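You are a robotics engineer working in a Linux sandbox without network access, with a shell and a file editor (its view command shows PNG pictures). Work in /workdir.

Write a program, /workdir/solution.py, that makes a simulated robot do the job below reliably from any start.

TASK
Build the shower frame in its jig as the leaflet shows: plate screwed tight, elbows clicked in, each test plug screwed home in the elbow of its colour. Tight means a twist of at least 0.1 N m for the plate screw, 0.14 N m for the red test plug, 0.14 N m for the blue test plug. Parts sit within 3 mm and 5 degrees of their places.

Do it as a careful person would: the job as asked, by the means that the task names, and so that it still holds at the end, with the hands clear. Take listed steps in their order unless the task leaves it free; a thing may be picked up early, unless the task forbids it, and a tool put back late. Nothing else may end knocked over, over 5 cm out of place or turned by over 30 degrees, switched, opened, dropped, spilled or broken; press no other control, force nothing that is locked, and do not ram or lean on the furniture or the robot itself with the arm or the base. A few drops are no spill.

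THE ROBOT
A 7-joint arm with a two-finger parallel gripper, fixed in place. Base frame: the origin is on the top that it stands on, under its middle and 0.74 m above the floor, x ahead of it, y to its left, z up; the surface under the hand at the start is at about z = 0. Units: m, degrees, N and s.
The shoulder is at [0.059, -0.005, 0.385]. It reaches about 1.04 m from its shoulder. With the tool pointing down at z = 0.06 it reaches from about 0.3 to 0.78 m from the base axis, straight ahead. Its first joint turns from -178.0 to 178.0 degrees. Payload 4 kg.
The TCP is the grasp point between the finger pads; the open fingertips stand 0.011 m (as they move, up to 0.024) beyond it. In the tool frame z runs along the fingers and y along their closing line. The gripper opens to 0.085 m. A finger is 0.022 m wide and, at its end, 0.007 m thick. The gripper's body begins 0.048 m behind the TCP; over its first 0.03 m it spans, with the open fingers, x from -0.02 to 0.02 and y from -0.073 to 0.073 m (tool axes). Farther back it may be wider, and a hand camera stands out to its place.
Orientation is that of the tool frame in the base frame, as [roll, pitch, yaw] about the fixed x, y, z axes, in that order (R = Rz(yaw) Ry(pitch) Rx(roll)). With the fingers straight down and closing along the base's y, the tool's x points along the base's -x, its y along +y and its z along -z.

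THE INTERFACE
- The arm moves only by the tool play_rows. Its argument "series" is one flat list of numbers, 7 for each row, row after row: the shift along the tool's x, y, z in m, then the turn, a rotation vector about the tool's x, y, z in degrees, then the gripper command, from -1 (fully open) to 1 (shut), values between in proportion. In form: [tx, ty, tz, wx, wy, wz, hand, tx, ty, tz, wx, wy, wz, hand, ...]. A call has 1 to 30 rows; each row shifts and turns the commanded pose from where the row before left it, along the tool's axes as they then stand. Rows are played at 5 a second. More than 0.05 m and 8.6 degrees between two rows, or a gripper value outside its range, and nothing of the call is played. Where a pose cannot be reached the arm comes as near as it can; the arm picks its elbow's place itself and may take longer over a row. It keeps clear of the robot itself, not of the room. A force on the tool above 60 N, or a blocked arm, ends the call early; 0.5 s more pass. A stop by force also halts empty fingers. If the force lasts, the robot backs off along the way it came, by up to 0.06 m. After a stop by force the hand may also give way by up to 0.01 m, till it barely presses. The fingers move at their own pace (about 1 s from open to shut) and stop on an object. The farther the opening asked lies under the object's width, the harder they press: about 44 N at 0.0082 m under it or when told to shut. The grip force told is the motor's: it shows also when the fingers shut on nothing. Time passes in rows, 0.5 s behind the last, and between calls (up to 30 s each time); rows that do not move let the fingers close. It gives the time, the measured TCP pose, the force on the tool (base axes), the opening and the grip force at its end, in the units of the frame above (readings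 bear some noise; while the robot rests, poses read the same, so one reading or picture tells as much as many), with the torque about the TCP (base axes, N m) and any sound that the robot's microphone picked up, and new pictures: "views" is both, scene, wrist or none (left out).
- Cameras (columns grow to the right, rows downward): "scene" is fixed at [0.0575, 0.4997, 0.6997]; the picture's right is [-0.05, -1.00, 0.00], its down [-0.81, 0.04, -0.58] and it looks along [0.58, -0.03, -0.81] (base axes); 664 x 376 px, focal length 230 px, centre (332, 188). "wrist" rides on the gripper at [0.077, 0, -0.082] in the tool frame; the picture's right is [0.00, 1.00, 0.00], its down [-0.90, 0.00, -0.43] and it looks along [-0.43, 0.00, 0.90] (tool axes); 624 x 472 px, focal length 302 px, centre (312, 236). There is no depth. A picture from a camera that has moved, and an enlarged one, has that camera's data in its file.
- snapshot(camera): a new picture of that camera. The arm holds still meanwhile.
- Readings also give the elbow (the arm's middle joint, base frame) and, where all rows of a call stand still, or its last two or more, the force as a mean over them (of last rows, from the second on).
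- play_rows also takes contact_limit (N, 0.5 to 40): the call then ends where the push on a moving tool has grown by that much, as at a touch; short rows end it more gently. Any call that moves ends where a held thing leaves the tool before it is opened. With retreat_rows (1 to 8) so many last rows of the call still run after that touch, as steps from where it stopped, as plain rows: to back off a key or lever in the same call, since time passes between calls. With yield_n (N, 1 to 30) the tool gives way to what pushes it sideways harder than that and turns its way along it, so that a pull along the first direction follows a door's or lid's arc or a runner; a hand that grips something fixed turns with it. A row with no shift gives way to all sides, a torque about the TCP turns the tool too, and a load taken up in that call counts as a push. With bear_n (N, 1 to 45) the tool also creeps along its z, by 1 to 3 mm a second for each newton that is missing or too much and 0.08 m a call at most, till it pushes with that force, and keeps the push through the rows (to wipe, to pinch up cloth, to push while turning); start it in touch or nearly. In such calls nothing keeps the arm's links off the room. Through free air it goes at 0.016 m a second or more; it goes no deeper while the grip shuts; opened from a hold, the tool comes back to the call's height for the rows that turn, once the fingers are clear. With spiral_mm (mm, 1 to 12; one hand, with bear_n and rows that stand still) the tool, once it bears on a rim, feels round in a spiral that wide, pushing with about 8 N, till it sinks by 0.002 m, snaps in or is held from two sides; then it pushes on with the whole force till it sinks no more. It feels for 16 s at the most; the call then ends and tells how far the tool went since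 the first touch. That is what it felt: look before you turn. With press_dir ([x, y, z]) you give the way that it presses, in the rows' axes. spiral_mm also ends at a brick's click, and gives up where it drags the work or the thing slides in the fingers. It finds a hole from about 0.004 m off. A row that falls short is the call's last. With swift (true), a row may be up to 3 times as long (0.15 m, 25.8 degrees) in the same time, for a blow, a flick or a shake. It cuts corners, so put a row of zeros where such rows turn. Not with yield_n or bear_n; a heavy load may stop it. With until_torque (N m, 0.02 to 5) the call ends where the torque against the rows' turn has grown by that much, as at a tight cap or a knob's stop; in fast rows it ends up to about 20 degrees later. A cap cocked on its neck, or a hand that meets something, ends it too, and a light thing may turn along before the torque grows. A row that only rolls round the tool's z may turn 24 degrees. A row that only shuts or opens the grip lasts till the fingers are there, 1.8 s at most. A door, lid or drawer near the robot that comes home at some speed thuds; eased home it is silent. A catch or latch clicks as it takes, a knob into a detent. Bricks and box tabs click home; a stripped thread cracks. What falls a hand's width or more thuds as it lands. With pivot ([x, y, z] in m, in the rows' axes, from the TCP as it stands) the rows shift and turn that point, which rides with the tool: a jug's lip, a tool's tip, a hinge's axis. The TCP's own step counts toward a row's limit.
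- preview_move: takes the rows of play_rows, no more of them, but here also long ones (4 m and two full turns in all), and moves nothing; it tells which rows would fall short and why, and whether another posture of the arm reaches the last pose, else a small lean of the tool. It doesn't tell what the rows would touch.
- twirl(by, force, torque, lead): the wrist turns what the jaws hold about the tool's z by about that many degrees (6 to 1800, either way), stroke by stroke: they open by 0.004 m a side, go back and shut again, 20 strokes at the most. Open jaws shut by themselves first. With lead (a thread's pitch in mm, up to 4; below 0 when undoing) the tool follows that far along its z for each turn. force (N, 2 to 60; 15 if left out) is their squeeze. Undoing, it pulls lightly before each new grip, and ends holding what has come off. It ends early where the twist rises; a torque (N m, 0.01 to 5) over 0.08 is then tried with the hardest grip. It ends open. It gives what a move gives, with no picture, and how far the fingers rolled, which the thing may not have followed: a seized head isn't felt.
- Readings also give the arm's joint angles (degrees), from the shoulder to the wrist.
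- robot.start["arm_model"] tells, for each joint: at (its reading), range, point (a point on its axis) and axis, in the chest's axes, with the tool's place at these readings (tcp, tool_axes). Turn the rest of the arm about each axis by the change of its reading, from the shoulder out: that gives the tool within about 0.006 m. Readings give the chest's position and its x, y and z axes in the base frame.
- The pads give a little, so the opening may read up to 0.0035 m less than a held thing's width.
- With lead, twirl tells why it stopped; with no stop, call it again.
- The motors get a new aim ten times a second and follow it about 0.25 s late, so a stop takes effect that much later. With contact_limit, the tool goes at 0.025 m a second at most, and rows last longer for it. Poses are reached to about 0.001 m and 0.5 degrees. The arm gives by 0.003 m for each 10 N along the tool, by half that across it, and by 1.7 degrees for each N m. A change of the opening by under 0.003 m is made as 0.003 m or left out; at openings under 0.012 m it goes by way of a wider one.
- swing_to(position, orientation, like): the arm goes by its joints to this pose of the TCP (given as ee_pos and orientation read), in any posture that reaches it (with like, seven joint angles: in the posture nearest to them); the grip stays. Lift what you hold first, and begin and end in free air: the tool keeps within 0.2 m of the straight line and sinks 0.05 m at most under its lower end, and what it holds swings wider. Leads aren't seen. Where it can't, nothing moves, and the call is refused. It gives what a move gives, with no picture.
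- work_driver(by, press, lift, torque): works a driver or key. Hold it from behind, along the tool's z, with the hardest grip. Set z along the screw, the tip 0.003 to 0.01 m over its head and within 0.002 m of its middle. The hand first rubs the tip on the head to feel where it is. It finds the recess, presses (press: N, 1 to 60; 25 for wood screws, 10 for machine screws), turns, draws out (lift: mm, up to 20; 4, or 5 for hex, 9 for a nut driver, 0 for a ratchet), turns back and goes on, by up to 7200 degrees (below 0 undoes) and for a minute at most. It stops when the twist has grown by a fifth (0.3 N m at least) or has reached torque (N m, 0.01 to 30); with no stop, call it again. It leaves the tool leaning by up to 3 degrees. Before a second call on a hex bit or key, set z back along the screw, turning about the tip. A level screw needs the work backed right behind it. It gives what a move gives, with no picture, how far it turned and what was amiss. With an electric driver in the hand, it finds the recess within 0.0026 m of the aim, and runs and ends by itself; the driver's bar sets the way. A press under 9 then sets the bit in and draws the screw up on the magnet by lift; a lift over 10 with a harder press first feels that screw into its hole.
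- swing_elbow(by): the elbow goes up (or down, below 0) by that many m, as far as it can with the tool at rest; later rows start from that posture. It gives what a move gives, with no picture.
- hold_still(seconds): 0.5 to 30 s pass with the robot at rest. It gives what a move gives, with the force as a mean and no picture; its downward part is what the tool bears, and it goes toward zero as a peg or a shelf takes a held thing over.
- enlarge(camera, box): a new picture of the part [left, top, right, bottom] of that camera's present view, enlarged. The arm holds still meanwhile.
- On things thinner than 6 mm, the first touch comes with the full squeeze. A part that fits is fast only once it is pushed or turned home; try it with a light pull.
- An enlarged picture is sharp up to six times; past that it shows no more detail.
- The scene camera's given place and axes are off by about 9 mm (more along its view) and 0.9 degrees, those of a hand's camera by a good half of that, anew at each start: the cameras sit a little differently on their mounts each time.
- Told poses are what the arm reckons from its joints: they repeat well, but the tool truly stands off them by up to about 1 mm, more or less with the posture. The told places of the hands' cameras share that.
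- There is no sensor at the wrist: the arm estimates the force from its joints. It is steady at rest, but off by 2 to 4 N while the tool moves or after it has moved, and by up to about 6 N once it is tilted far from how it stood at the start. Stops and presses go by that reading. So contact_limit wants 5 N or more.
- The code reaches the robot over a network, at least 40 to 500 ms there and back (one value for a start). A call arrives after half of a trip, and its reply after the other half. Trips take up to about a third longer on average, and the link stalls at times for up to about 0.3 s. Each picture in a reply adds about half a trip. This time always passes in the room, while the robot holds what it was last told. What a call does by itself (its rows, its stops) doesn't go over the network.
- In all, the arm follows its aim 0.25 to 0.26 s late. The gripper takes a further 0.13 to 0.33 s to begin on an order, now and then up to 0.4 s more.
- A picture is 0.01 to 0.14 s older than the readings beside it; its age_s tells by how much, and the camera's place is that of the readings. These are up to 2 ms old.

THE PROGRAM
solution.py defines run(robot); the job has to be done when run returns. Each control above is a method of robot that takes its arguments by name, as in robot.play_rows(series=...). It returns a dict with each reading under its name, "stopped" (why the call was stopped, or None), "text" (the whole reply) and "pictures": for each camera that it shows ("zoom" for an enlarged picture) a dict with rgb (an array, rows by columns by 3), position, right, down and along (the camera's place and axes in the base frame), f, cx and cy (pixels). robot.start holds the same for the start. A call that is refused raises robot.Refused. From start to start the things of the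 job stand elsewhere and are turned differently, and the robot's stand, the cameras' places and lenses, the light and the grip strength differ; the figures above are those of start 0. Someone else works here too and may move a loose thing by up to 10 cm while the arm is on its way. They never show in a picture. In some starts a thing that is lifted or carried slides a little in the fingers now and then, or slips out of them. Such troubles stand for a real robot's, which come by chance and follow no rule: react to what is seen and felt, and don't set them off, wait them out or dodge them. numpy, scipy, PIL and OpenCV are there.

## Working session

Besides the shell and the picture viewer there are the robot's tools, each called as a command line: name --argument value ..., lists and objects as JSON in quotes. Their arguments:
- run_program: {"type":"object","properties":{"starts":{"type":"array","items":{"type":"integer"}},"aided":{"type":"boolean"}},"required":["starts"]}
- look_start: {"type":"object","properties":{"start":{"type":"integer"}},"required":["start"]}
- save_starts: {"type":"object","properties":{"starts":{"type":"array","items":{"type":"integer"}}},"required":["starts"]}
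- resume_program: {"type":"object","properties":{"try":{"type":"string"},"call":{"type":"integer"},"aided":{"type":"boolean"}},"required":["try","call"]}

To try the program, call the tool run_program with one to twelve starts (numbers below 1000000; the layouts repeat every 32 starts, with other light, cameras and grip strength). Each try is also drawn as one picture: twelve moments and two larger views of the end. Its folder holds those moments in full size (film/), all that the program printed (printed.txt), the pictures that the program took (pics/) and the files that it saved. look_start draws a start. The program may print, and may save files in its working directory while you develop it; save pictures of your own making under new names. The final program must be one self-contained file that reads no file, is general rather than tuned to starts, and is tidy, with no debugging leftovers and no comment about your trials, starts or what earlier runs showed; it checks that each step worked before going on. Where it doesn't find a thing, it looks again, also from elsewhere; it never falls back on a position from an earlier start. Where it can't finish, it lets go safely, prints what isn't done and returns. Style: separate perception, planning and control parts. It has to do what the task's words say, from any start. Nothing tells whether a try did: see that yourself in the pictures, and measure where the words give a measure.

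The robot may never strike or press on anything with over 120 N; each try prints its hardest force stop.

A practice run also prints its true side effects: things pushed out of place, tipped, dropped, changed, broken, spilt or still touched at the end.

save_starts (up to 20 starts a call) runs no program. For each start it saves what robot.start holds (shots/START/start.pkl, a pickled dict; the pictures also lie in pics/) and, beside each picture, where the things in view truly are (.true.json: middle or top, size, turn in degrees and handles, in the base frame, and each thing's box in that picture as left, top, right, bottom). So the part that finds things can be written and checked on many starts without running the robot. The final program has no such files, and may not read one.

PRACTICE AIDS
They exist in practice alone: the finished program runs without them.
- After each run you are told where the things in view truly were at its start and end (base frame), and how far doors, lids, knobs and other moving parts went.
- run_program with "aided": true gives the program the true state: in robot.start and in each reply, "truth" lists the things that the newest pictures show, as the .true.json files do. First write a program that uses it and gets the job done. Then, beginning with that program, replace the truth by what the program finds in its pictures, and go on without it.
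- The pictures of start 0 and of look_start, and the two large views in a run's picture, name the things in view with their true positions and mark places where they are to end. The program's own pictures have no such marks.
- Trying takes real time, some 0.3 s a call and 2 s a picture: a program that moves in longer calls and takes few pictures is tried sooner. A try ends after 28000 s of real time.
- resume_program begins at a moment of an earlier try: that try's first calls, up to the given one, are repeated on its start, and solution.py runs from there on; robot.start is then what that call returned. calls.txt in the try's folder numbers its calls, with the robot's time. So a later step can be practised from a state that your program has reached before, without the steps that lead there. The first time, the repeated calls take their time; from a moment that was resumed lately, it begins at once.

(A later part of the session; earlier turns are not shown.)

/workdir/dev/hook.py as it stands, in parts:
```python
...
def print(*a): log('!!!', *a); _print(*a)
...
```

View /workdir/runs/062_start242/film.png

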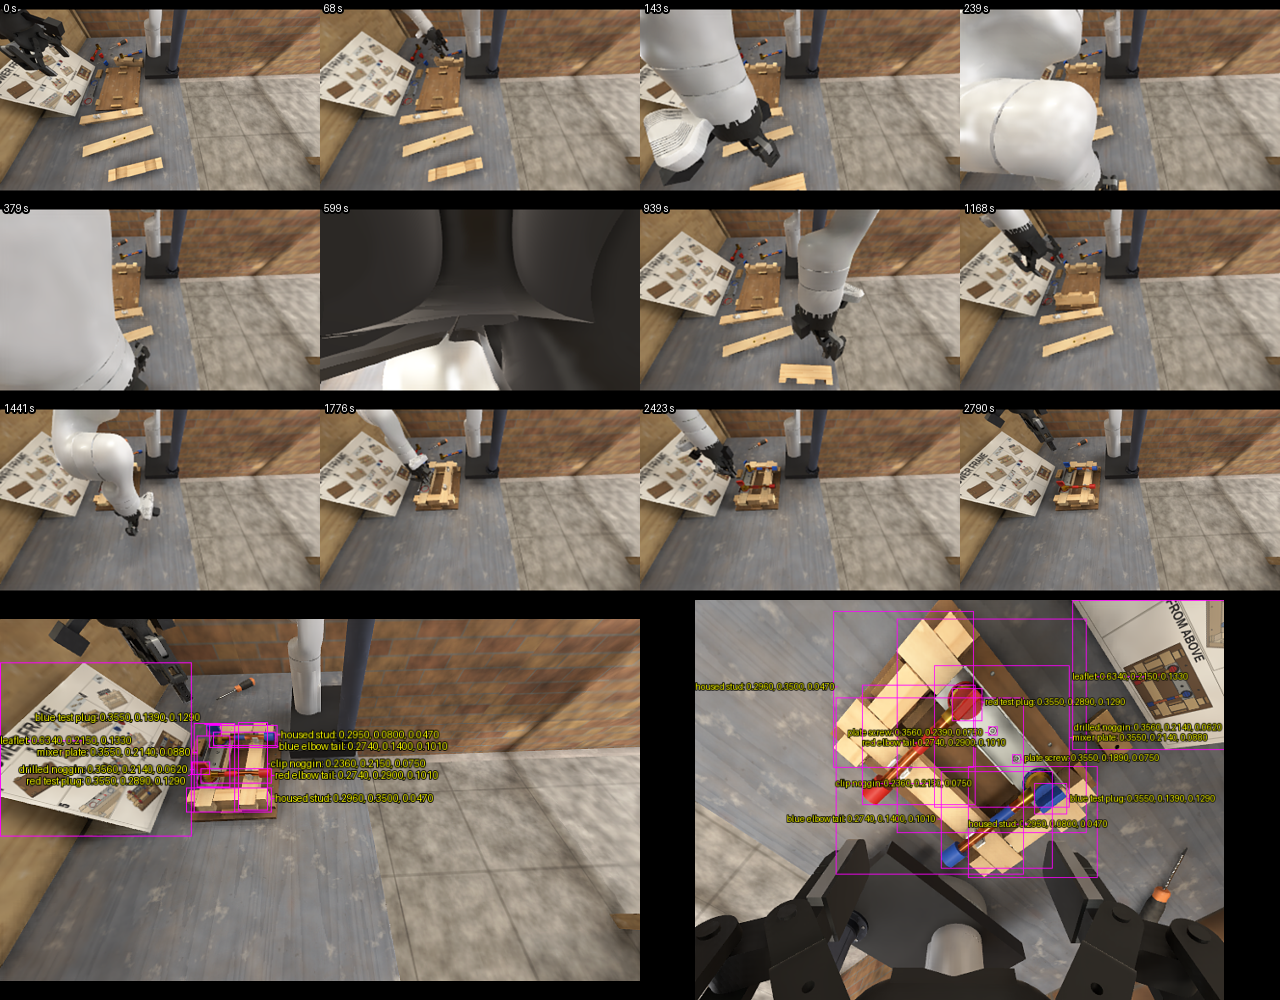

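run_program --starts '[248,249,250,251,252,253,254,255,256,257,258,259]'

```text
start 248: the program ran to its end; ended at 2209 s after 1112 calls; force stops 0; side effects: none; picture: runs/066_start248/film.png
truly, at the start (base frame, m): housed stud middle [0.117, 0.359, 0.032], turned 94.0 degrees; housed stud middle [0.179, -0.271, 0.032], turned 3.0 degrees; drilled noggin middle [0.345, 0.309, 0.016], turned -7.0 degrees; clip noggin middle [0.269, 0.183, 0.029], turned -4.0 degrees; mixer plate middle [0.463, 0.006, 0.01], turned -86.0 degrees; plate screw middle [0.512, -0.222, 0.004], turned 47.0 degrees; red elbow tail middle [0.239, -0.417, 0.02], turned -93.0 degrees; red test plug middle [0.443, -0.28, 0.019], turned -61.0 degrees; plate screw middle [0.509, -0.261, 0.004], turned 159.0 degrees; blue elbow tail middle [0.287, -0.332, 0.02], turned -90.0 degrees; blue test plug middle [0.48, -0.346, 0.019], turned 44.0 degrees; leaflet middle [0.635, -0.005, 0.133], turned -90.0 degrees; orange screwdriver middle [0.42, -0.516, 0.015], turned -3.0 degrees
truly, at the end (base frame, m): housed stud middle [0.296, 0.101, 0.047], turned 0.0 degrees; housed stud middle [0.295, -0.169, 0.047], turned 0.0 degrees; drilled noggin middle [0.356, -0.035, 0.062], turned 90.0 degrees; clip noggin middle [0.236, -0.034, 0.075], turned -90.0 degrees; mixer plate middle [0.356, -0.035, 0.088], turned -91.0 degrees; plate screw middle [0.356, -0.01, 0.075], turned -63.0 degrees; red elbow tail middle [0.276, 0.041, 0.101], turned -91.0 degrees; red test plug middle [0.357, 0.04, 0.129], turned -60.0 degrees; plate screw middle [0.355, -0.06, 0.075], turned -64.0 degrees; blue elbow tail middle [0.274, -0.109, 0.101], turned -91.0 degrees; blue test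 plug middle [0.355, -0.11, 0.129], turned 0.0 degrees; leaflet middle [0.635, -0.005, 0.133], turned -90.0 degrees
drilled noggin on the studs: the drilled noggin has left the fingers
drilled noggin on the studs: the drilled noggin has left the fingers
drilled noggin on the studs: the drilled noggin has left the fingers
red elbow clicked in: the red elbow has left the fingers
the shower frame is built

start 249: the program ran to its end; ended at 1859 s after 898 calls; force stops 0; side effects: none; picture: runs/066_start249/film.png
truly, at the start (base frame, m): housed stud middle [0.391, 0.689, 0.032], turned -123.0 degrees; housed stud middle [0.246, -0.01, 0.032], turned 0.0 degrees; drilled noggin middle [0.289, 0.538, 0.016], turned 1.0 degrees; clip noggin middle [0.167, 0.44, 0.029], turned -3.0 degrees; mixer plate middle [0.482, 0.336, 0.01], turned -95.0 degrees; plate screw middle [0.435, 0.028, 0.004], turned -1.0 degrees; red elbow tail middle [0.309, -0.169, 0.02], turned -88.0 degrees; red test plug middle [0.565, -0.067, 0.019], turned 81.0 degrees; blue elbow tail middle [0.268, -0.089, 0.02], turned -84.0 degrees; blue test plug middle [0.582, -0.185, 0.019], turned 16.0 degrees; leaflet middle [0.634, 0.215, 0.133], turned -90.0 degrees
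truly, at the end (base frame, m): housed stud middle [0.295, 0.351, 0.047], turned -180.0 degrees; housed stud middle [0.295, 0.081, 0.047], turned 0.0 degrees; drilled noggin middle [0.355, 0.216, 0.062], turned 90.0 degrees; clip noggin middle [0.235, 0.215, 0.075], turned 90.0 degrees; mixer plate middle [0.354, 0.216, 0.088], turned -90.0 degrees; plate screw middle [0.355, 0.191, 0.075], turned 21.0 degrees; red elbow tail middle [0.273, 0.291, 0.101], turned -90.0 degrees; red test plug middle [0.354, 0.291, 0.129], turned 0.0 degrees; plate screw middle [0.355, 0.241, 0.075], turned 46.0 degrees; blue elbow tail middle [0.273, 0.141, 0.101], turned -90.0 degrees; blue test plug middle [0.354, 0.141, 0.129], turned 0.0 degrees; leaflet middle [0.634, 0.215, 0.133], turned -90.0 degrees
the shower frame is built

start 250: the program ran to its end; ended at 2077 s after 939 calls; force stops 0; side effects: none; picture: runs/066_start250/film.png
truly, at the start (base frame, m): housed stud middle [0.239, 0.38, 0.032], turned 9.0 degrees; housed stud middle [0.198, -0.271, 0.032], turned -10.0 degrees; drilled noggin middle [0.405, 0.283, 0.016], turned -2.0 degrees; clip noggin middle [0.289, 0.19, 0.029], turned 3.0 degrees; mixer plate middle [0.46, 0.033, 0.01], turned -84.0 degrees; plate screw middle [0.587, -0.288, 0.004], turned -13.0 degrees; red elbow tail middle [0.232, -0.417, 0.02], turned -99.0 degrees; red test plug middle [0.423, -0.296, 0.019], turned -16.0 degrees; plate screw middle [0.515, -0.187, 0.004], turned 3.0 degrees; blue elbow tail middle [0.286, -0.345, 0.02], turned -91.0 degrees; blue test plug middle [0.444, -0.39, 0.019], turned 80.0 degrees; leaflet middle [0.634, -0.035, 0.133], turned -90.0 degrees
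truly, at the end (base frame, m): housed stud middle [0.296, 0.101, 0.047], turned 0.0 degrees; housed stud middle [0.295, -0.169, 0.047], turned 0.0 degrees; drilled noggin middle [0.356, -0.034, 0.062], turned -90.0 degrees; clip noggin middle [0.236, -0.035, 0.075], turned -90.0 degrees; mixer plate middle [0.355, -0.033, 0.088], turned -90.0 degrees; plate screw middle [0.356, -0.009, 0.075], turned -90.0 degrees; red elbow tail middle [0.275, 0.041, 0.101], turned -89.0 degrees; red test plug middle [0.355, 0.042, 0.129], turned -1.0 degrees; plate screw middle [0.355, -0.059, 0.075], turned -93.0 degrees; blue elbow tail middle [0.273, -0.109, 0.101], turned -89.0 degrees; blue test plug middle [0.354, -0.108, 0.129], turned 90.0 degrees; leaflet middle [0.637, -0.034, 0.133], turned -89.0 degrees
the shower frame is built

start 251: the program ran to its end; ended at 1856 s after 894 calls; force stops 0; side effects: none; picture: runs/066_start251/film.png
truly, at the start (base frame, m): housed stud middle [0.199, 0.714, 0.032], turned -114.0 degrees; housed stud middle [0.294, -0.004, 0.032], turned -2.0 degrees; drilled noggin middle [0.241, 0.56, 0.016], turned -1.0 degrees; clip noggin middle [0.222, 0.427, 0.029], turned 8.0 degrees; mixer plate middle [0.477, 0.261, 0.01], turned -93.0 degrees; red elbow tail middle [0.279, -0.154, 0.02], turned -104.0 degrees; red test plug middle [0.283, -0.071, 0.019], turned 168.0 degrees; blue elbow tail middle [0.513, -0.25, 0.02], turned 80.0 degrees; blue test plug middle [0.444, -0.164, 0.019], turned 125.0 degrees
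truly, at the end (base frame, m): housed stud middle [0.296, 0.35, 0.047], turned 180.0 degrees; housed stud middle [0.295, 0.08, 0.047], turned 0.0 degrees; drilled noggin middle [0.356, 0.215, 0.062], turned 90.0 degrees; clip noggin middle [0.236, 0.215, 0.075], turned 90.0 degrees; mixer plate middle [0.356, 0.215, 0.088], turned -91.0 degrees; plate screw middle [0.356, 0.19, 0.075], turned 54.0 degrees; red elbow tail middle [0.276, 0.29, 0.101], turned -90.0 degrees; red test plug middle [0.357, 0.29, 0.129], turned 150.0 degrees; plate screw middle [0.356, 0.24, 0.075], turned 23.0 degrees; blue elbow tail middle [0.274, 0.14, 0.101], turned -90.0 degrees; blue test plug middle [0.355, 0.14, 0.129], turned 120.0 degrees; leaflet middle [0.631, 0.21, 0.133], turned -90.0 degrees
the shower frame is built

start 252: the program ran to its end; ended at 1705 s after 943 calls; force stops 0; side effects: none; picture: runs/066_start252/film.png
truly, at the start (base frame, m): housed stud middle [0.311, 0.581, 0.032], turned 39.0 degrees; housed stud middle [0.579, -0.234, 0.032], turned 71.0 degrees; drilled noggin middle [0.441, 0.437, 0.016], turned 177.0 degrees; clip noggin middle [0.313, 0.343, 0.029], turned -5.0 degrees; mixer plate middle [0.473, 0.183, 0.01], turned -97.0 degrees; red elbow tail middle [0.216, -0.279, 0.02], turned -90.0 degrees; red test plug middle [0.474, -0.136, 0.019], turned 145.0 degrees; blue elbow tail middle [0.181, -0.174, 0.02], turned -99.0 degrees; blue test plug middle [0.35, -0.113, 0.019], turned -51.0 degrees
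truly, at the end (base frame, m): housed stud middle [0.296, 0.25, 0.047], turned 0.0 degrees; housed stud middle [0.295, -0.02, 0.047], turned 180.0 degrees; drilled noggin middle [0.355, 0.115, 0.062], turned -90.0 degrees; clip noggin middle [0.235, 0.116, 0.075], turned -90.0 degrees; mixer plate middle [0.355, 0.114, 0.088], turned -90.0 degrees; plate screw middle [0.355, 0.14, 0.075], turned -103.0 degrees; red elbow tail middle [0.274, 0.19, 0.101], turned -91.0 degrees; red test plug middle [0.355, 0.189, 0.129], turned 148.0 degrees; plate screw middle [0.355, 0.09, 0.075], turned 61.0 degrees; blue elbow tail middle [0.274, 0.04, 0.101], turned -91.0 degrees; blue test plug middle [0.355, 0.039, 0.129], turned -61.0 degrees; leaflet middle [0.634, 0.115, 0.133], turned -90.0 degrees
the shower frame is built

start 253: the program ran to its end; ended at 1983 s after 966 calls; force stops 0; side effects: none; picture: runs/066_start253/film.png
truly, at the start (base frame, m): housed stud middle [0.382, 0.621, 0.032], turned -53.0 degrees; housed stud middle [0.346, -0.118, 0.032], turned 8.0 degrees; drilled noggin middle [0.255, 0.437, 0.016], turned 11.0 degrees; clip noggin middle [0.351, 0.333, 0.029], turned -3.0 degrees; mixer plate middle [0.468, 0.171, 0.01], turned -83.0 degrees; plate screw middle [0.509, 0.006, 0.004], turned 101.0 degrees; red elbow tail middle [0.278, -0.257, 0.02], turned -95.0 degrees; red test plug middle [0.43, -0.197, 0.019], turned -55.0 degrees; plate screw middle [0.484, -0.099, 0.004], turned -74.0 degrees; blue elbow tail middle [0.269, -0.195, 0.02], turned -90.0 degrees; blue test plug middle [0.467, -0.258, 0.019], turned 169.0 degrees; leaflet middle [0.634, 0.115, 0.133], turned -90.0 degrees
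truly, at the end (base frame, m): housed stud middle [0.296, 0.249, 0.047], turned 180.0 degrees; housed stud middle [0.295, -0.021, 0.047], turned 0.0 degrees; drilled noggin middle [0.356, 0.114, 0.062], turned 90.0 degrees; clip noggin middle [0.235, 0.115, 0.075], turned -90.0 degrees; mixer plate middle [0.355, 0.114, 0.088], turned -91.0 degrees; plate screw middle [0.356, 0.139, 0.075], turned 26.0 degrees; red elbow tail middle [0.275, 0.19, 0.101], turned -91.0 degrees; red test plug middle [0.356, 0.189, 0.129], turned -33.0 degrees; plate screw middle [0.355, 0.089, 0.075], turned 57.0 degrees; blue elbow tail middle [0.273, 0.04, 0.101], turned -90.0 degrees; blue test plug middle [0.354, 0.039, 0.129], turned 180.0 degrees; leaflet middle [0.634, 0.115, 0.133], turned -90.0 degrees
the shower frame is built

start 254: the program ran to its end; ended at 2061 s after 1011 calls; force stops 0; side effects: none; picture: runs/066_start254/film.png
truly, at the start (base frame, m): housed stud middle [0.58, 0.378, 0.032], turned 94.0 degrees; housed stud middle [0.199, -0.228, 0.032], turned -35.0 degrees; drilled noggin middle [0.568, 0.202, 0.016], turned -44.0 degrees; clip noggin middle [0.459, 0.199, 0.029], turned -49.0 degrees; mixer plate middle [0.502, -0.097, 0.01], turned -132.0 degrees; red elbow tail middle [0.01, -0.257, 0.02], turned -136.0 degrees; red test plug middle [0.244, -0.384, 0.019], turned 26.0 degrees; blue elbow tail middle [0.074, -0.227, 0.02], turned -127.0 degrees; blue test plug middle [0.233, -0.478, 0.019], turned 47.0 degrees
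truly, at the end (base frame, m): housed stud middle [0.421, 0.073, 0.047], turned -45.0 degrees; housed stud middle [0.23, -0.118, 0.047], turned -45.0 degrees; drilled noggin middle [0.368, -0.065, 0.062], turned 45.0 degrees; clip noggin middle [0.283, 0.02, 0.075], turned 45.0 degrees; mixer plate middle [0.368, -0.065, 0.088], turned -135.0 degrees; plate screw middle [0.386, -0.047, 0.075], turned -77.0 degrees; red elbow tail middle [0.364, 0.045, 0.101], turned -135.0 degrees; red test plug middle [0.421, -0.012, 0.129], turned 0.0 degrees; plate screw middle [0.351, -0.082, 0.075], turned 10.0 degrees; blue elbow tail middle [0.257, -0.06, 0.101], turned -135.0 degrees; blue test plug middle [0.315, -0.117, 0.129], turned 90.0 degrees; leaflet middle [0.568, -0.252, 0.133], turned -135.0 degrees
first plate screw in its insert: the first plate screw has left the fingers
the shower frame is built

start 255: the program ran to its end; ended at 1828 s after 916 calls; force stops 0; side effects: none; picture: runs/066_start255/film.png
truly, at the start (base frame, m): housed stud middle [0.306, 0.624, 0.032], turned 21.0 degrees; housed stud middle [0.276, -0.068, 0.032], turned -11.0 degrees; drilled noggin middle [0.348, 0.501, 0.016], turned 1.0 degrees; clip noggin middle [0.347, 0.418, 0.029], turned 1.0 degrees; mixer plate middle [0.488, 0.236, 0.01], turned -90.0 degrees; red elbow tail middle [0.34, -0.208, 0.02], turned 85.0 degrees; red test plug middle [0.512, -0.113, 0.019], turned 162.0 degrees; plate screw middle [0.466, -0.039, 0.004], turned 72.0 degrees; blue elbow tail middle [0.269, -0.145, 0.02], turned -90.0 degrees; blue test plug middle [0.588, -0.189, 0.019], turned 51.0 degrees; leaflet middle [0.634, 0.165, 0.133], turned -90.0 degrees
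truly, at the end (base frame, m): housed stud middle [0.296, 0.301, 0.047], turned 0.0 degrees; housed stud middle [0.295, 0.031, 0.047], turned 0.0 degrees; drilled noggin middle [0.355, 0.166, 0.062], turned 90.0 degrees; clip noggin middle [0.235, 0.166, 0.075], turned 90.0 degrees; mixer plate middle [0.356, 0.167, 0.088], turned -91.0 degrees; plate screw middle [0.355, 0.191, 0.075], turned 58.0 degrees; red elbow tail middle [0.276, 0.241, 0.101], turned -90.0 degrees; red test plug middle [0.356, 0.242, 0.129], turned 150.0 degrees; plate screw middle [0.355, 0.141, 0.075], turned 54.0 degrees; blue elbow tail middle [0.274, 0.091, 0.101], turned -90.0 degrees; blue test plug middle [0.355, 0.092, 0.129], turned 1.0 degrees; leaflet middle [0.634, 0.165, 0.133], turned -90.0 degrees
the shower frame is built

start 256: the program ran to its end; ended at 2318 s after 1053 calls; force stops 1, the hardest at 60 N; side effects: none; picture: runs/066_start256/film.png
truly, at the start (base frame, m): housed stud middle [0.274, 0.603, 0.032], turned -19.0 degrees; housed stud middle [0.362, -0.053, 0.032], turned -180.0 degrees; drilled noggin middle [0.423, 0.498, 0.016], turned 1.0 degrees; clip noggin middle [0.234, 0.396, 0.029], turned 174.0 degrees; mixer plate middle [0.467, 0.235, 0.01], turned -97.0 degrees; plate screw middle [0.569, -0.085, 0.004], turned -20.0 degrees; red elbow tail middle [0.206, -0.218, 0.02], turned -88.0 degrees; red test plug middle [0.39, -0.211, 0.019], turned -92.0 degrees; plate screw middle [0.429, -0.133, 0.004], turned -22.0 degrees; blue elbow tail middle [0.214, -0.143, 0.02], turned -99.0 degrees; blue test plug middle [0.475, -0.167, 0.019], turned -16.0 degrees; orange screwdriver middle [0.403, -0.315, 0.015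], turned 5.0 degrees; leaflet middle [0.623, 0.16, 0.133], turned -90.0 degrees
truly, at the end (base frame, m): housed stud middle [0.295, 0.301, 0.047], turned 0.0 degrees; housed stud middle [0.295, 0.031, 0.047], turned -180.0 degrees; drilled noggin middle [0.355, 0.166, 0.062], turned 90.0 degrees; clip noggin middle [0.236, 0.165, 0.075], turned -90.0 degrees; mixer plate middle [0.356, 0.165, 0.088], turned -91.0 degrees; plate screw middle [0.355, 0.141, 0.075], turned 129.0 degrees; red elbow tail middle [0.276, 0.24, 0.101], turned -90.0 degrees; red test plug middle [0.357, 0.24, 0.129], turned -30.0 degrees; plate screw middle [0.355, 0.191, 0.075], turned -117.0 degrees; blue elbow tail middle [0.274, 0.09, 0.101], turned -90.0 degrees; blue test plug middle [0.355, 0.09, 0.129], turned -60.0 degrees; leaflet middle [0.632, 0.171, 0.133], turned -89.0 degrees
first plate screw in its insert: the first plate screw has left the fingers
second plate screw in its insert: found no way to take the second plate screw
the shower frame is built

start 257: the program ran to its end; ended at 1975 s after 935 calls; force stops 0; side effects: none; picture: runs/066_start257/film.png
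truly, at the start (base frame, m): housed stud middle [0.343, 0.677, 0.032], turned 63.0 degrees; housed stud middle [0.313, -0.054, 0.032], turned -6.0 degrees; drilled noggin middle [0.352, 0.501, 0.016], turned -4.0 degrees; clip noggin middle [0.323, 0.392, 0.029], turned 4.0 degrees; mixer plate middle [0.479, 0.231, 0.01], turned -80.0 degrees; plate screw middle [0.476, -0.081, 0.004], turned 70.0 degrees; red elbow tail middle [0.168, -0.22, 0.02], turned -93.0 degrees; red test plug middle [0.456, -0.254, 0.019], turned -168.0 degrees; blue elbow tail middle [0.275, -0.145, 0.02], turned -102.0 degrees; blue test plug middle [0.599, -0.166, 0.019], turned 107.0 degrees; leaflet middle [0.634, 0.165, 0.133], turned -90.0 degrees
truly, at the end (base frame, m): housed stud middle [0.296, 0.301, 0.047], turned 0.0 degrees; housed stud middle [0.295, 0.031, 0.047], turned 0.0 degrees; drilled noggin middle [0.356, 0.166, 0.062], turned 90.0 degrees; clip noggin middle [0.236, 0.166, 0.075], turned -90.0 degrees; mixer plate middle [0.356, 0.167, 0.088], turned -90.0 degrees; plate screw middle [0.355, 0.141, 0.075], turned 24.0 degrees; red elbow tail middle [0.274, 0.241, 0.101], turned -90.0 degrees; red test plug middle [0.355, 0.242, 0.129], turned -180.0 degrees; plate screw middle [0.356, 0.191, 0.075], turned 57.0 degrees; blue elbow tail middle [0.275, 0.091, 0.101], turned -89.0 degrees; blue test plug middle [0.356, 0.092, 0.129], turned 119.0 degrees; leaflet middle [0.634, 0.165, 0.133], turned -90.0 degrees
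the shower frame is built

start 258: the program ran to its end; ended at 1927 s after 988 calls; force stops 1, the hardest at 60 N; side effects: none; picture: runs/066_start258/film.png
truly, at the start (base frame, m): housed stud middle [0.078, 0.391, 0.032], turned -147.0 degrees; housed stud middle [0.47, -0.155, 0.032], turned 39.0 degrees; drilled noggin middle [0.224, 0.379, 0.016], turned 40.0 degrees; clip noggin middle [0.239, 0.267, 0.029], turned -133.0 degrees; mixer plate middle [0.454, 0.213, 0.01], turned -52.0 degrees; red elbow tail middle [0.582, -0.28, 0.02], turned -48.0 degrees; red test plug middle [0.732, -0.085, 0.019], turned -139.0 degrees; plate screw middle [0.654, -0.07, 0.004], turned 126.0 degrees; blue elbow tail middle [0.555, -0.196, 0.02], turned -57.0 degrees; blue test plug middle [0.816, -0.068, 0.019], turned 157.0 degrees; leaflet middle [0.615, 0.282, 0.133], turned -45.0 degrees
truly, at the end (base frame, m): housed stud middle [0.28, 0.139, 0.047], turned -135.0 degrees; housed stud middle [0.47, -0.053, 0.047], turned 45.0 degrees; drilled noggin middle [0.418, 0.085, 0.062], turned -45.0 degrees; clip noggin middle [0.333, 0.0, 0.075], turned 135.0 degrees; mixer plate middle [0.418, 0.085, 0.088], turned -45.0 degrees; plate screw middle [0.435, 0.067, 0.075], turned -45.0 degrees; red elbow tail middle [0.307, 0.081, 0.101], turned -45.0 degrees; red test plug middle [0.365, 0.138, 0.129], turned 179.0 degrees; plate screw middle [0.4, 0.103, 0.075], turned -76.0 degrees; blue elbow tail middle [0.413, -0.025, 0.101], turned -45.0 degrees; blue test plug middle [0.471, 0.032, 0.129], turned 150.0 degrees; leaflet middle [0.615, 0.282, 0.133], turned -45.0 degrees
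the shower frame is built

start 259: the program ran to its end; ended at 1951 s after 875 calls; force stops 0; side effects: none; picture: runs/066_start259/film.png
truly, at the start (base frame, m): housed stud middle [0.239, 0.642, 0.032], turned -88.0 degrees; housed stud middle [0.314, -0.043, 0.032], turned -1.0 degrees; drilled noggin middle [0.32, 0.485, 0.016], turned 0.0 degrees; clip noggin middle [0.312, 0.409, 0.029], turned -5.0 degrees; mixer plate middle [0.478, 0.207, 0.01], turned -88.0 degrees; plate screw middle [0.48, 0.344, 0.004], turned 76.0 degrees; red elbow tail middle [0.251, -0.21, 0.02], turned -91.0 degrees; red test plug middle [0.569, -0.005, 0.019], turned 119.0 degrees; plate screw middle [0.454, -0.042, 0.004], turned 110.0 degrees; blue elbow tail middle [0.31, -0.125, 0.02], turned -87.0 degrees; blue test plug middle [0.482, -0.178, 0.019], turned 174.0 degrees; leaflet middle [0.628, 0.255, 0.133], turned -90.0 degrees
truly, at the end (base frame, m): housed stud middle [0.296, 0.3, 0.047], turned 180.0 degrees; housed stud middle [0.295, 0.03, 0.047], turned 0.0 degrees; drilled noggin middle [0.355, 0.164, 0.062], turned 90.0 degrees; clip noggin middle [0.235, 0.165, 0.075], turned -90.0 degrees; mixer plate middle [0.355, 0.164, 0.088], turned -91.0 degrees; plate screw middle [0.356, 0.189, 0.075], turned 36.0 degrees; red elbow tail middle [0.276, 0.24, 0.101], turned -90.0 degrees; red test plug middle [0.357, 0.239, 0.129], turned 152.0 degrees; plate screw middle [0.355, 0.139, 0.075], turned 66.0 degrees; blue elbow tail middle [0.273, 0.09, 0.101], turned -91.0 degrees; blue test plug middle [0.354, 0.089, 0.129], turned 120.0 degrees; leaflet middle [0.628, 0.255, 0.133], turned -90.0 degrees
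the shower frame is built
```

```bash
cd /workdir && cat > dev/seq.py <<'E'
import sys, numpy as np
rows=[l.split() for l in open(f'runs/{sys.argv[1]}/calls.txt')]
t=np.array([float(r[1]) for r in rows]); d=np.diff(np.r_[0,t])
a,b=int(sys.argv[2]),int(sys.argv[3])
out=[]
for r,x in zip(rows,d):
    n=int(r[0])
    if a<=n<=b:
        k=r[3][:2]
        out.append(f"|{n}{k[0].upper()}|" if k in('sn','en') else ('w' if k=='sw' else '')+f"{x:.1f}")
print(' '.join(out))
E
python dev/seq.py 066_start258 1 988
```

```text
1.7 w2.2 |3S| w2.5 |5S| w3.4 |7S| w2.4 |9S| w12.0 |11S| w1.9 |13S| w2.5 |15S| w2.7 |17S| w1.8 |19S| w1.9 |21S| w17.2 w4.2 |24S| w3.2 |26S| 1.8 w1.5 1.7 |30S| 1.7 1.4 2.5 1.7 1.7 |36S| 2.0 w1.8 1.7 |40S| 1.5 w1.3 1.9 |44S| 2.1 3.7 1.5 1.3 1.9 1.5 w1.7 |52S| w7.2 |54S| w3.4 3.9 |57S| w4.3 |59S| 1.7 w1.7 1.7 |63S| 1.6 2.5 1.5 1.7 |68S| 2.8 w3.8 2.0 |72S| 1.4 w1.4 1.8 |76S| 2.2 3.7 1.5 1.5 1.9 1.5 w2.4 |84S| w7.2 |86S| w2.8 |88S| w5.0 |90S| 1.8 w2.1 1.7 |94S| 1.6 2.4 2.0 1.7 |99S| 3.0 w3.7 |102S| w2.2 |104S| w1.7 1.7 |107S| 2.0 4.8 1.7 1.9 1.9 w2.6 |114S| w6.9 |116S| w3.2 |118S| w3.3 |120S| 1.5 w2.3 1.7 |124S| 1.6 3.5 2.0 1.7 |129S| 3.0 w4.0 |132S| w2.4 1.8 |135S| w1.6 1.9 |138S| 2.1 4.8 1.7 1.9 1.5 w2.9 |145S| w6.8 |147S| w2.8 |149S| w6.8 |151S| 1.7 w1.3 1.9 |155S| 1.6 1.8 w2.2 |159S| w3.9 |161S| w3.8 |163S| w6.4 |165S| w5.9 |167S| w6.9 |169S| w2.4 |171S| w4.6 |173S| w23.4 |175S| 1.8 w1.3 1.9 |179S| 1.6 2.1 2.2 1.7 |184S| 2.5 w2.5 |187S| w1.5 1.7 |190S| 2.1 1.9 1.9 1.9 1.5 w1.9 |197S| w7.1 |199S| w3.5 1.7 |202E| 3.9 w5.6 1.6 |206E| 1.5 w6.0 1.7 |210E| 2.8 w4.0 1.6 |214E| 3.9 w2.2 1.9 |218E| 1.7 w3.8 1.7 |222E| 3.2 w4.2 1.9 |226S| 1.7 w2.3 |229S| w11.3 1.7 |232E| 3.8 1.9 |235E| 1.6 1.9 2.1 1.5 1.7 |241E| 2.1 w7.3 2.1 2.7 1.3 2.0 2.2 1.4 w2.2 |251S| w5.4 w3.7 1.9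 |255E| 3.1 1.9 |258E| 1.7 1.9 2.0 1.5 1.7 |264E| 2.9 w5.3 w4.8 2.5 |269E| 2.0 2.7 1.3 1.9 2.0 1.5 w3.6 |277S| w2.1 1.6 |280E| 1.9 w6.2 1.9 |284E| 2.1 1.7 |287E| 1.6 1.9 1.5 1.6 |292E| 2.6 w2.8 1.9 |296E| 1.7 3.0 1.2 1.5 |301E| 2.5 1.5 w2.4 1.9 |306S| 1.5 w2.1 |309S| w9.1 1.9 |312E| 3.8 1.8 |315E| 1.7 1.9 2.1 1.5 1.8 |321E| 2.2 w9.2 2.1 3.0 1.2 1.9 2.1 1.5 w2.5 |331S| w5.9 w3.8 1.9 |335E| 2.8 1.9 |338E| 1.6 2.0 2.3 1.6 1.7 |344E| 3.3 w5.1 w4.6 2.5 |349E| 1.9 1.5 2.5 1.2 2.1 2.3 1.7 w3.5 |358S| w1.9 1.7 |361E| w6.6 1.9 |364E| 2.3 1.7 |367E| 1.6 1.9 1.5 1.7 |372E| 2.5 w2.6 1.8 |376E| 1.7 2.9 1.5 1.5 |381E| 1.0 1.7 w4.8 1.7 |386E| 1.8 3.2 1.7 1.4 3.7 1.1 3.5 |394E| 1.6 1.5 3.3 1.3 3.5 |400E| 1.6 1.5 4.1 2.3 3.5 |406E| 1.6 1.5 4.0 2.0 3.4 |412E| 1.6 1.5 4.1 2.3 3.5 |418E| 1.6 1.6 3.3 1.5 3.4 |424E| 1.6 1.5 3.2 1.5 3.5 |430E| 2.3 1.9 |433E| 1.8 2.8 1.7 1.5 3.5 1.3 3.5 |441E| 1.7 1.8 3.3 1.3 3.5 |447E| 1.6 1.3 3.3 1.6 3.6 |453E| 1.7 1.5 3.5 1.2 3.6 |459E| 1.7 1.3 3.4 1.3 3.5 |465E| 1.6 1.5 4.1 2.3 3.5 |471E| 1.6 1.5 3.4 1.3 3.5 |477E| 1.6 1.5 3.3 1.3 3.5 |483E| 1.6 1.3 3.3 1.3 3.5 |489E| 2.2 2.1 w2.2 |493S| 1.7 w8.6 1.7 1.8 2.1 1.4 2.8 2.5 1.7 1.4 w1.4 |505S| 2.2 w9.7 1.7 |509E| 1.8 2.7 1.5 1.5 3.5 1.6 3.7 |517E| 1.6 1.5 2.5 1.3 2.3 |523E| 1.6 1.5 2.5 1.5 2.4 |529E| 1.6 1.5 2.4 1.3 2.4 |535E| 1.6 1.5 2.5 1.1 2.3 |541E| 1.6 1.5 2.5 1.7 2.3 |547E| 1.6 1.3 2.5 1.3 2.3 |553E| 1.6 1.5 2.3 1.3 1.3 1.5 1.5 1.0 1.3 1.1 1.5 1.2 2.4 1.7 1.2 1.5 1.5 1.0 1.3 1.1 2.0 2.1 w2.0 |577S| 2.0 w1.9 1.7 |581E| 1.8 2.4 1.5 1.5 2.5 1.6 2.4 |589E| 1.6 1.5 2.5 1.3 2.4 |595E| 1.6 1.3 2.5 1.3 2.5 |601E| 1.6 1.5 2.4 1.3 2.5 |607E| 1.6 1.5 2.2 1.3 1.3 1.5 1.4 1.0 1.3 1.1 1.4 1.3 2.3 1.3 1.3 1.4 1.5 1.1 1.3 1.1 2.1 1.9 w1.9 |631S| w4.1 |633S| w4.4 |635S| w3.1 |637S| 1.9 w1.3 1.7 |641S| 1.7 3.1 1.6 1.7 |646S|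 2.8 w4.2 1.7 |650S| 2.0 2.9 1.7 1.9 1.9 w2.1 |657S| w7.2 |659S| 2.0 w5.7 1.8 1.5 2.3 2.0 2.1 2.1 1.9 w2.7 |670S| w4.0 |672S| w3.0 |674S| w4.0 |676S| 1.9 w1.3 1.7 |680S| 1.6 3.1 1.7 1.7 |685S| 2.7 w2.8 1.7 |689S| 2.1 2.9 1.7 2.0 1.7 w1.8 |696S| w7.2 |698S| 1.9 w4.1 1.7 1.4 2.6 2.1 2.1 2.1 2.2 2.0 w2.6 |710S| w3.0 |712S| w3.9 1.7 |715E| 1.9 1.7 |718E| 1.6 2.5 1.5 1.7 |723E| 2.9 w5.0 1.8 |727E| 1.9 2.0 1.5 1.9 |732E| 1.4 1.7 |735E| 1.6 2.0 2.3 0.9 1.7 1.7 1.3 1.5 w9.1 1.6 |746E| 1.6 1.9 4.1 0.9 1.5 1.7 1.3 1.5 3.1 w8.6 1.7 |758E| 1.6 1.9 3.7 0.9 1.3 1.7 1.3 1.4 3.1 w8.6 1.7 |770E| 1.6 2.1 4.1 0.8 1.5 1.8 1.3 1.4 3.1 w8.6 1.7 |782E| 1.6 2.0 7.4 0.9 1.1 1.0 1.1 1.1 1.1 1.1 1.1 1.2 0.9 1.4 1.7 1.3 1.5 w8.4 1.7 |802E| 1.7 1.9 7.5 0.8 1.5 1.7 1.3 1.5 3.2 w8.5 1.7 |814E| 1.7 1.8 4.9 1.4 1.1 1.1 1.1 1.0 1.1 1.1 1.6 1.1 1.1 1.4 1.7 1.4 1.7 |832E| 2.4 w2.8 |835S| w3.1 |837S| w2.5 1.7 |840E| 2.1 1.7 |843E| 1.7 2.5 1.4 1.7 |848E| 2.8 w5.2 1.7 |852E| 1.9 2.1 1.2 1.9 |857E| 1.4 2.1 |860E| 1.6 1.9 2.0 0.9 1.3 1.7 1.2 1.5 w9.5 1.7 |871E| 1.7 1.8 3.4 0.8 1.3 1.7 1.2 1.5 3.1 w8.6 1.7 |883E| 1.6 2.1 3.3 0.9 1.3 1.7 1.3 1.5 3.0 w8.6 1.7 |895E| 1.6 2.1 3.3 0.9 1.3 1.7 1.3 1.5 3.2 w8.6 1.7 |907E| 1.6 2.1 2.1 0.9 1.1 1.1 1.1 1.1 1.2 1.1 1.1 1.1 0.9 1.5 1.7 1.2 1.7 |925E| 1.6 2.1 5.9 0.9 1.3 1.7 1.5 1.4 3.1 w8.5 1.7 |937E| 1.6 2.1 6.7 0.8 1.3 1.7 1.3 1.4 3.2 w8.7 1.8 |949E| 1.7 2.1 5.4 0.9 1.1 1.1 1.1 1.1 1.1 1.0 1.1 1.6 0.8 1.5 1.7 1.3 1.7 |967E| 1.9 1.8 1.5 1.5 1.6 0.7 1.5 1.3 1.6 1.5 1.7 |979E| 2.0 w2.0 |982S| w3.9 |984S| w6.8 |986S| w2.7
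```

View /workdir/runs/066_start256/film.png

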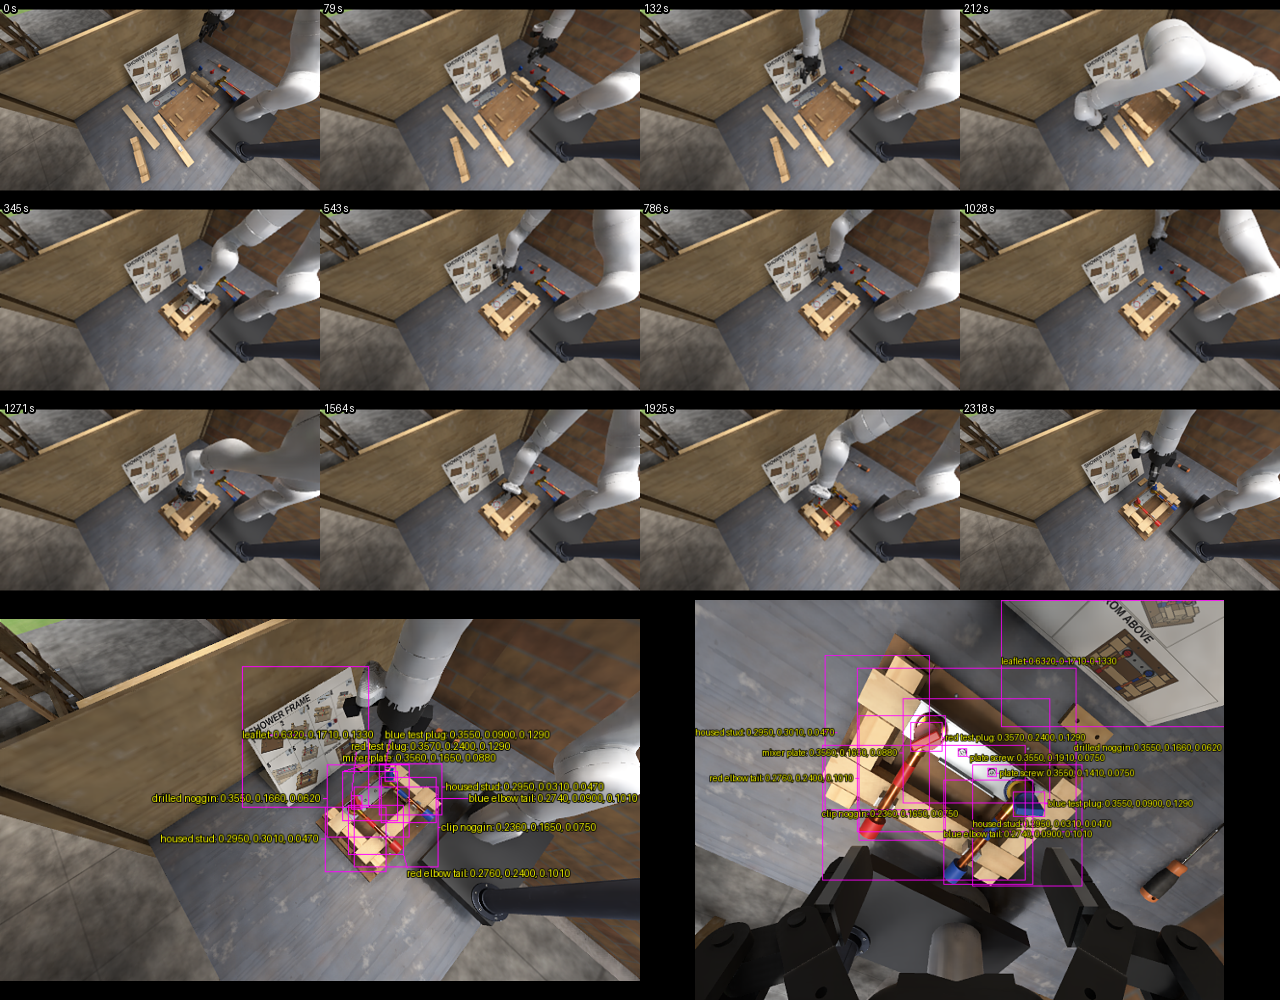

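```bash
cd /workdir && python dev/seq.py 066_start256 880 1053; echo; python - <<'E'
import glob,numpy as np
for f in sorted(glob.glob('runs/06[26]_start*/calls.txt'))+sorted(glob.glob('runs/058_start*/calls.txt')):
    rows=[l.split() for l in open(f)]
    t=np.array([float(r[1]) for r in rows]); d=np.diff(np.r_[0,t]); k=[r[3][:2] for r in rows]
    out=[]
    for i in range(len(rows)-260,len(rows)-8):
        if k[i]=='en' and all(x=='pl' for x in k[i+1:i+8]) and d[i+5]<1.25 and d[i+6]<1.25:
            out.append(f"{i+5}:{d[i+3]:.1f}/{d[i+4]:.1f}")
    print(f[5:17],' '.join(out))
E
grep -n -A14 "until_torque': 0.3" runs/063_start246/log.txt | grep -A12 "stopped" | sed -n '1,30p' | cut -c1-260
```

```text
1.0 1.3 1.8 1.8 1.6 3.2 w8.5 1.7 |888E| 1.7 1.9 8.0 1.0 1.4 1.7 1.3 1.6 3.4 w8.8 1.8 |900E| 1.7 2.0 6.5 1.0 1.2 1.3 1.1 1.7 1.6 1.2 1.8 1.1 1.5 1.4 1.7 1.6 1.5 w8.9 1.8 |920E| 2.4 w2.2 |923S| w2.8 |925S| w5.6 1.7 |928E| 2.0 1.8 |931E| 1.8 1.5 2.5 1.6 1.8 |937E| 2.8 w5.5 1.7 |941E| 2.0 2.2 1.3 2.0 |946E| 1.5 w10.0 1.7 |950E| 1.7 2.1 5.4 1.0 1.4 1.7 1.4 1.6 3.2 w8.8 1.8 |962E| 1.7 2.2 3.0 0.9 1.2 1.2 1.1 1.2 1.1 1.1 1.2 1.1 1.0 1.5 1.8 1.4 1.8 |980E| 1.7 2.0 2.9 1.0 1.6 1.7 1.8 1.4 3.2 w8.3 1.8 |992E| 1.7 2.0 3.4 1.0 1.3 1.7 1.4 1.5 3.1 w8.8 1.8 |1004E| 1.7 2.1 8.0 1.0 1.5 1.8 1.4 1.5 3.1 w8.8 1.8 |1016E| 1.8 1.9 6.7 1.0 1.3 1.8 1.4 1.5 3.3 w8.8 1.8 |1028E| 1.7 2.0 5.9 1.5 1.1 1.2 1.7 1.1 1.5 1.2 1.8 1.4 1.5 w9.0 1.7 |1044E| 2.1 w2.2 |1047S| w4.1 |1049S| w4.0 |1051S| w2.8

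062_start236 736:8.7/1.2 843:7.4/1.3
062_start237 841:2.7/1.0 859:7.3/1.5 974:5.1/1.4
062_start238 756:1.6/1.5 867:4.0/0.8
062_start239 739:6.5/0.9 759:6.1/0.9 803:3.5/0.8
062_start240 903:7.5/0.8
062_start241 741:2.0/1.0 784:4.9/1.6 839:2.5/1.0
062_start242 1166:7.2/1.3 1285:4.1/1.4
062_start243 853:7.5/0.8 969:3.4/1.2
062_start244 748:7.3/1.2 831:4.2/0.8 873:5.8/1.2
062_start245 748:7.0/1.3 853:8.3/0.8
062_start246 790:7.2/0.8
062_start247 822:2.5/0.8 922:7.5/0.8
066_start248 975:7.6/1.3 1091:3.3/1.2
066_start249 752:9.1/0.9
066_start250 
066_start251 761:6.8/1.0 871:8.4/0.9
066_start252 728:1.9/0.8 758:9.7/0.8 778:1.2/0.8 796:6.2/1.4 878:2.6/0.8 920:5.8/1.1
066_start253 822:7.0/1.5
066_start254 888:3.2/0.9 991:7.1/1.6
066_start255 766:8.2/1.5 880:4.3/0.9
066_start256 862:2.7/1.0 966:3.0/0.9 1032:5.9/1.5
066_start257 871:4.4/1.0 913:6.6/0.9
066_start258 786:7.4/0.9 818:4.9/1.4 911:2.1/0.9 953:5.4/0.9
066_start259 
058_start204 733:7.2/1.4 791:2.6/0.8 857:6.0/1.3
058_start205 743:8.4/1.4 850:11.2/0.9
058_start206 
058_start207 763:4.4/1.1 876:2.0/1.0 894:2.6/1.4
058_start208 
058_start209 927:6.6/1.1
058_start210 
058_start211 863:8.9/0.9 991:3.9/0.9
058_start212 688:1.7/3.2 749:7.6/1.3 818:1.7/0.8 836:1.9/7.0
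058_start213 756:7.2/0.7
828:  #746 play_rows 30 {'until_torque': 0.3} t1401.7 [355.5, 141.5, 153.2] [-179.8, 0.1, -71.1] F[0.8, -0.2, 0.6] T[0.05, 0.06, -0.06] w22.7 g0 q[61, 37, 49, 129, -51, 36, -44] ez0.72 stopped in row 30: the torque grew by the amount asked; the commanded pose 
829-  #747 play_rows 1  t1403.1 [354.9, 142.1, 153.1] [-179.8, 0.0, -65.5] F[0.3, -0.2, 0.2] T[0.0, -0.09, -0.1] w14.0 g0 q[60, 36, 48, 129, -50, 35, -40] ez0.72
830-  #748 play_rows 2  t1404.1 [355.0, 142.1, 153.1] [-179.8, 0.0, -67.9] F[0.8, -1.2, 0.7] T[0.18, 0.03, -0.15] w14.0 g0 q[60, 36, 48, 129, -50, 35, -42] ez0.72
831-  #749 play_rows 2  t1405.2 [355.0, 142.0, 153.2] [-179.8, 0.0, -70.1] F[0.7, -1.5, 0.8] T[0.15, 0.05, -0.17] w14.0 g0 q[61, 36, 49, 129, -50, 36, -44] ez0.72
832-  #750 play_rows 2  t1406.9 [354.8, 142.2, 153.2] [-179.9, 0.0, -71.3] F[1.1, -1.2, -1.0] T[0.23, 0.13, 0.73] w14.0 g47 q[61, 37, 49, 129, -50, 36, -45] ez0.72
833-  #751 play_rows 2  t1407.9 [354.8, 142.2, 152.9] [-179.9, 0.0, -74.8] F[-0.6, -0.9, 1.0] T[0.18, -0.13, 0.25] w15.7 g16 q[61, 37, 50, 129, -51, 36, -48] ez0.72
834-  #752 play_rows 2  t1408.9 [354.7, 142.4, 152.9] [-179.9, 0.0, -76.6] F[0.3, -0.1, -1.0] T[0.04, 0.02, 0.74] w16.4 g20 q[62, 37, 50, 129, -51, 36, -49] ez0.72
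835-  #753 play_rows 1  t1410.0 [355.2, 142.0, 152.4] [-179.9, 0.3, -62.1] F[1.0, -0.5, 0.3] T[0.21, 0.19, 0.0] w14.7 g0 q[55, 34, 40, 129, -44, 32, -42] ez0.73 stopped in row 1: the held thing left the tool; the commanded pose is now the measured one
836-  #754 play_rows 1  t1411.2 [355.2, 142.0, 152.3] [-179.9, 0.3, -62.1] F[1.0, -0.5, 0.2] T[0.21, 0.19, -0.01] w26.9 g0 q[55, 34, 40, 129, -44, 32, -42] ez0.73
837-  #755 play_rows 5  t1413.0 [355.4, 141.7, 177.2] [-179.9, 0.3, -62.1] F[-0.5, 0.0, -1.4] T[0.11, -0.04, -0.17] w26.9 g0 q[58, 31, 45, 128, -39, 36, -47] ez0.75
838-  #756 play_rows 1  t1414.2 [355.4, 141.7, 177.1] [-179.9, 0.3, -62.1] F[-0.6, 0.0, -1.4] T[0.11, -0.06, -0.17] w14.0 g0 q[58, 31, 45, 128, -39, 36, -47] ez0.75
839-  #757 play_rows 3  t1415.5 [354.7, 141.8, 208.9] [-179.8, 0.3, -62.1] F[0.3, -0.8, -0.7] T[0.25, 0.16, -0.09] w14.0 g0 q[63, 26, 50, 126, -32, 40, -52] ez0.76
840-  #758 swing_to 0 {'like': [26, 21, 0, 125, 0, 34, 94]} t1423.9 [355.4, 141.4, 208.7] [-179.9, 0.1, 119.1] F[0.0, -0.5, -1.6] T[0.11, -0.07, 0.03] w14.0 g0 q[23, 21, -3, 124, 2, 34, 91] ez0.78
841-  #759 play_rows 5  t1425.5 [355.2, 141.3, 178.0] [-179.8, 0.1, 119.1] F[1.3, 0.9, -1.5] T[-0.03, 0.22, 0.18] w14.0 g0 q[23, 26, -3, 126, 3, 28, 91] ez0.77
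842- fit156 refit red test plug s0.71 n205 (355.4 141.4 108.1 y118.81 t0.0) d[-0.17  0.11 -0.13][ 0.    0.   -0.59]
--
880:  #793 play_rows 13 {'until_torque': 0.3} t1488.5 [355.4, -8.5, 157.7] [179.8, 0.1, -100.6] F[0.6, 0.8, -0.7] T[-0.12, -0.02, -0.05] w14.0 g1 q[36, 34, 52, 135, -52, 34, -43] ez0.73
881-  #794 play_rows 1  t1489.5 [355.8, -8.5, 157.6] [-179.8, 0.2, -90.2] F[0.4, -0.5, -0.5] T[0.03, 0.03, -0.06] w13.6 g0 q[34, 33, 49, 135, -50, 32, -35] ez0.74
882-  #795 play_rows 1  t1490.7 [355.6, -8.4, 157.4] [-179.9, 0.2, -90.2] F[0.5, -0.9, -1.0] T[0.12, 0.04, -0.04] w26.9 g0 q[34, 33, 49, 135, -50, 32, -35] ez0.73
883-  #796 play_rows 5  t1492.2 [355.4, -8.5, 182.6] [-179.8, 0.2, -90.1] F[0.0, 0.3, -2.3] T[-0.1, 0.06, -0.14] w26.9 g0 q[38, 30, 54, 134, -43, 36, -41] ez0.75
--
940:  #853 play_rows 30 {'until_torque': 0.3} t1632.3 [355.8, -8.5, 153.1] [-179.7, 0.0, -100.9] F[-0.3, -0.7, 0.6] T[0.19, 0.03, -0.17] w23.1 g0 q[35, 34, 50, 135, -54, 33, -42] ez0.73 stopped in row 30: the torque grew by the amount asked; the commanded pose
941-  #854 play_rows 1  t1633.6 [355.5, -8.6, 152.9] [-179.8, 0.0, -95.3] F[0.6, 0.0, 0.2] T[0.02, 0.2, -0.08] w13.3 g0 q[34, 34, 49, 135, -52, 32, -38] ez0.73
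942-  #855 play_rows 2  t1634.6 [355.4, -8.5, 152.9] [-179.8, 0.0, -98.0] F[0.9, 0.3, 0.8] T[0.03, 0.26, -0.02] w13.3 g0 q[34, 34, 50, 135, -53, 32, -40] ez0.73
943-  #856 play_rows 2  t1635.6 [355.3, -8.6, 152.9] [-179.8, 0.0, -100.3] F[0.1, 0.4, 0.8] T[0.02, 0.12, 0.08] w14.0 g2 q[35, 34, 50, 135, -53, 33, -42] ez0.73
944-  #857 play_rows 2  t1637.1 [355.3, -8.4, 152.9] [-179.8, 0.0, -102.5] F[1.5, -0.7, 0.0] T[0.12, 0.29, 0.51] w14.7 g25 q[35, 35, 51, 135, -54, 33, -44] ez0.73
945-  #858 play_rows 2  t1638.0 [355.5, -8.0, 153.4] [-179.8, 0.0, -105.2] F[-1.1, 0.4, 1.1] T[0.04, 0.04, 0.29] w16.1 g11 q[36, 35, 52, 135, -54, 34, -46] ez0.73 stopped in row 2: the held thing left the tool; the commanded pose is now the measured one
946-  #859 play_rows 1  t1639.1 [355.5, -8.1, 153.0] [180.0, -0.1, -89.0] F[1.8, -0.6, 0.3] T[0.2, 0.43, 0.06] w10.5 g0 q[28, 31, 41, 135, -46, 28, -39] ez0.74 stopped in row 1: the held thing left the tool; the commanded pose is now the measured one
947-  #860 play_rows 1  t1640.1 [355.5, -8.1, 153.0] [180.0, -0.1, -89.0] F[1.8, -0.7, 0.3] T[0.21, 0.44, 0.05] w26.2 g0 q[28, 31, 41, 135, -46, 28, -39] ez0.74
948-  #861 play_rows 5  t1641.7 [355.8, -7.9, 177.8] [-179.9, -0.1, -89.0] F[1.4, 0.2, -2.5] T[0.02, 0.2, -0.18] w26.9 g0 q[33, 28, 46, 134, -39, 32, -45] ez0.75
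```

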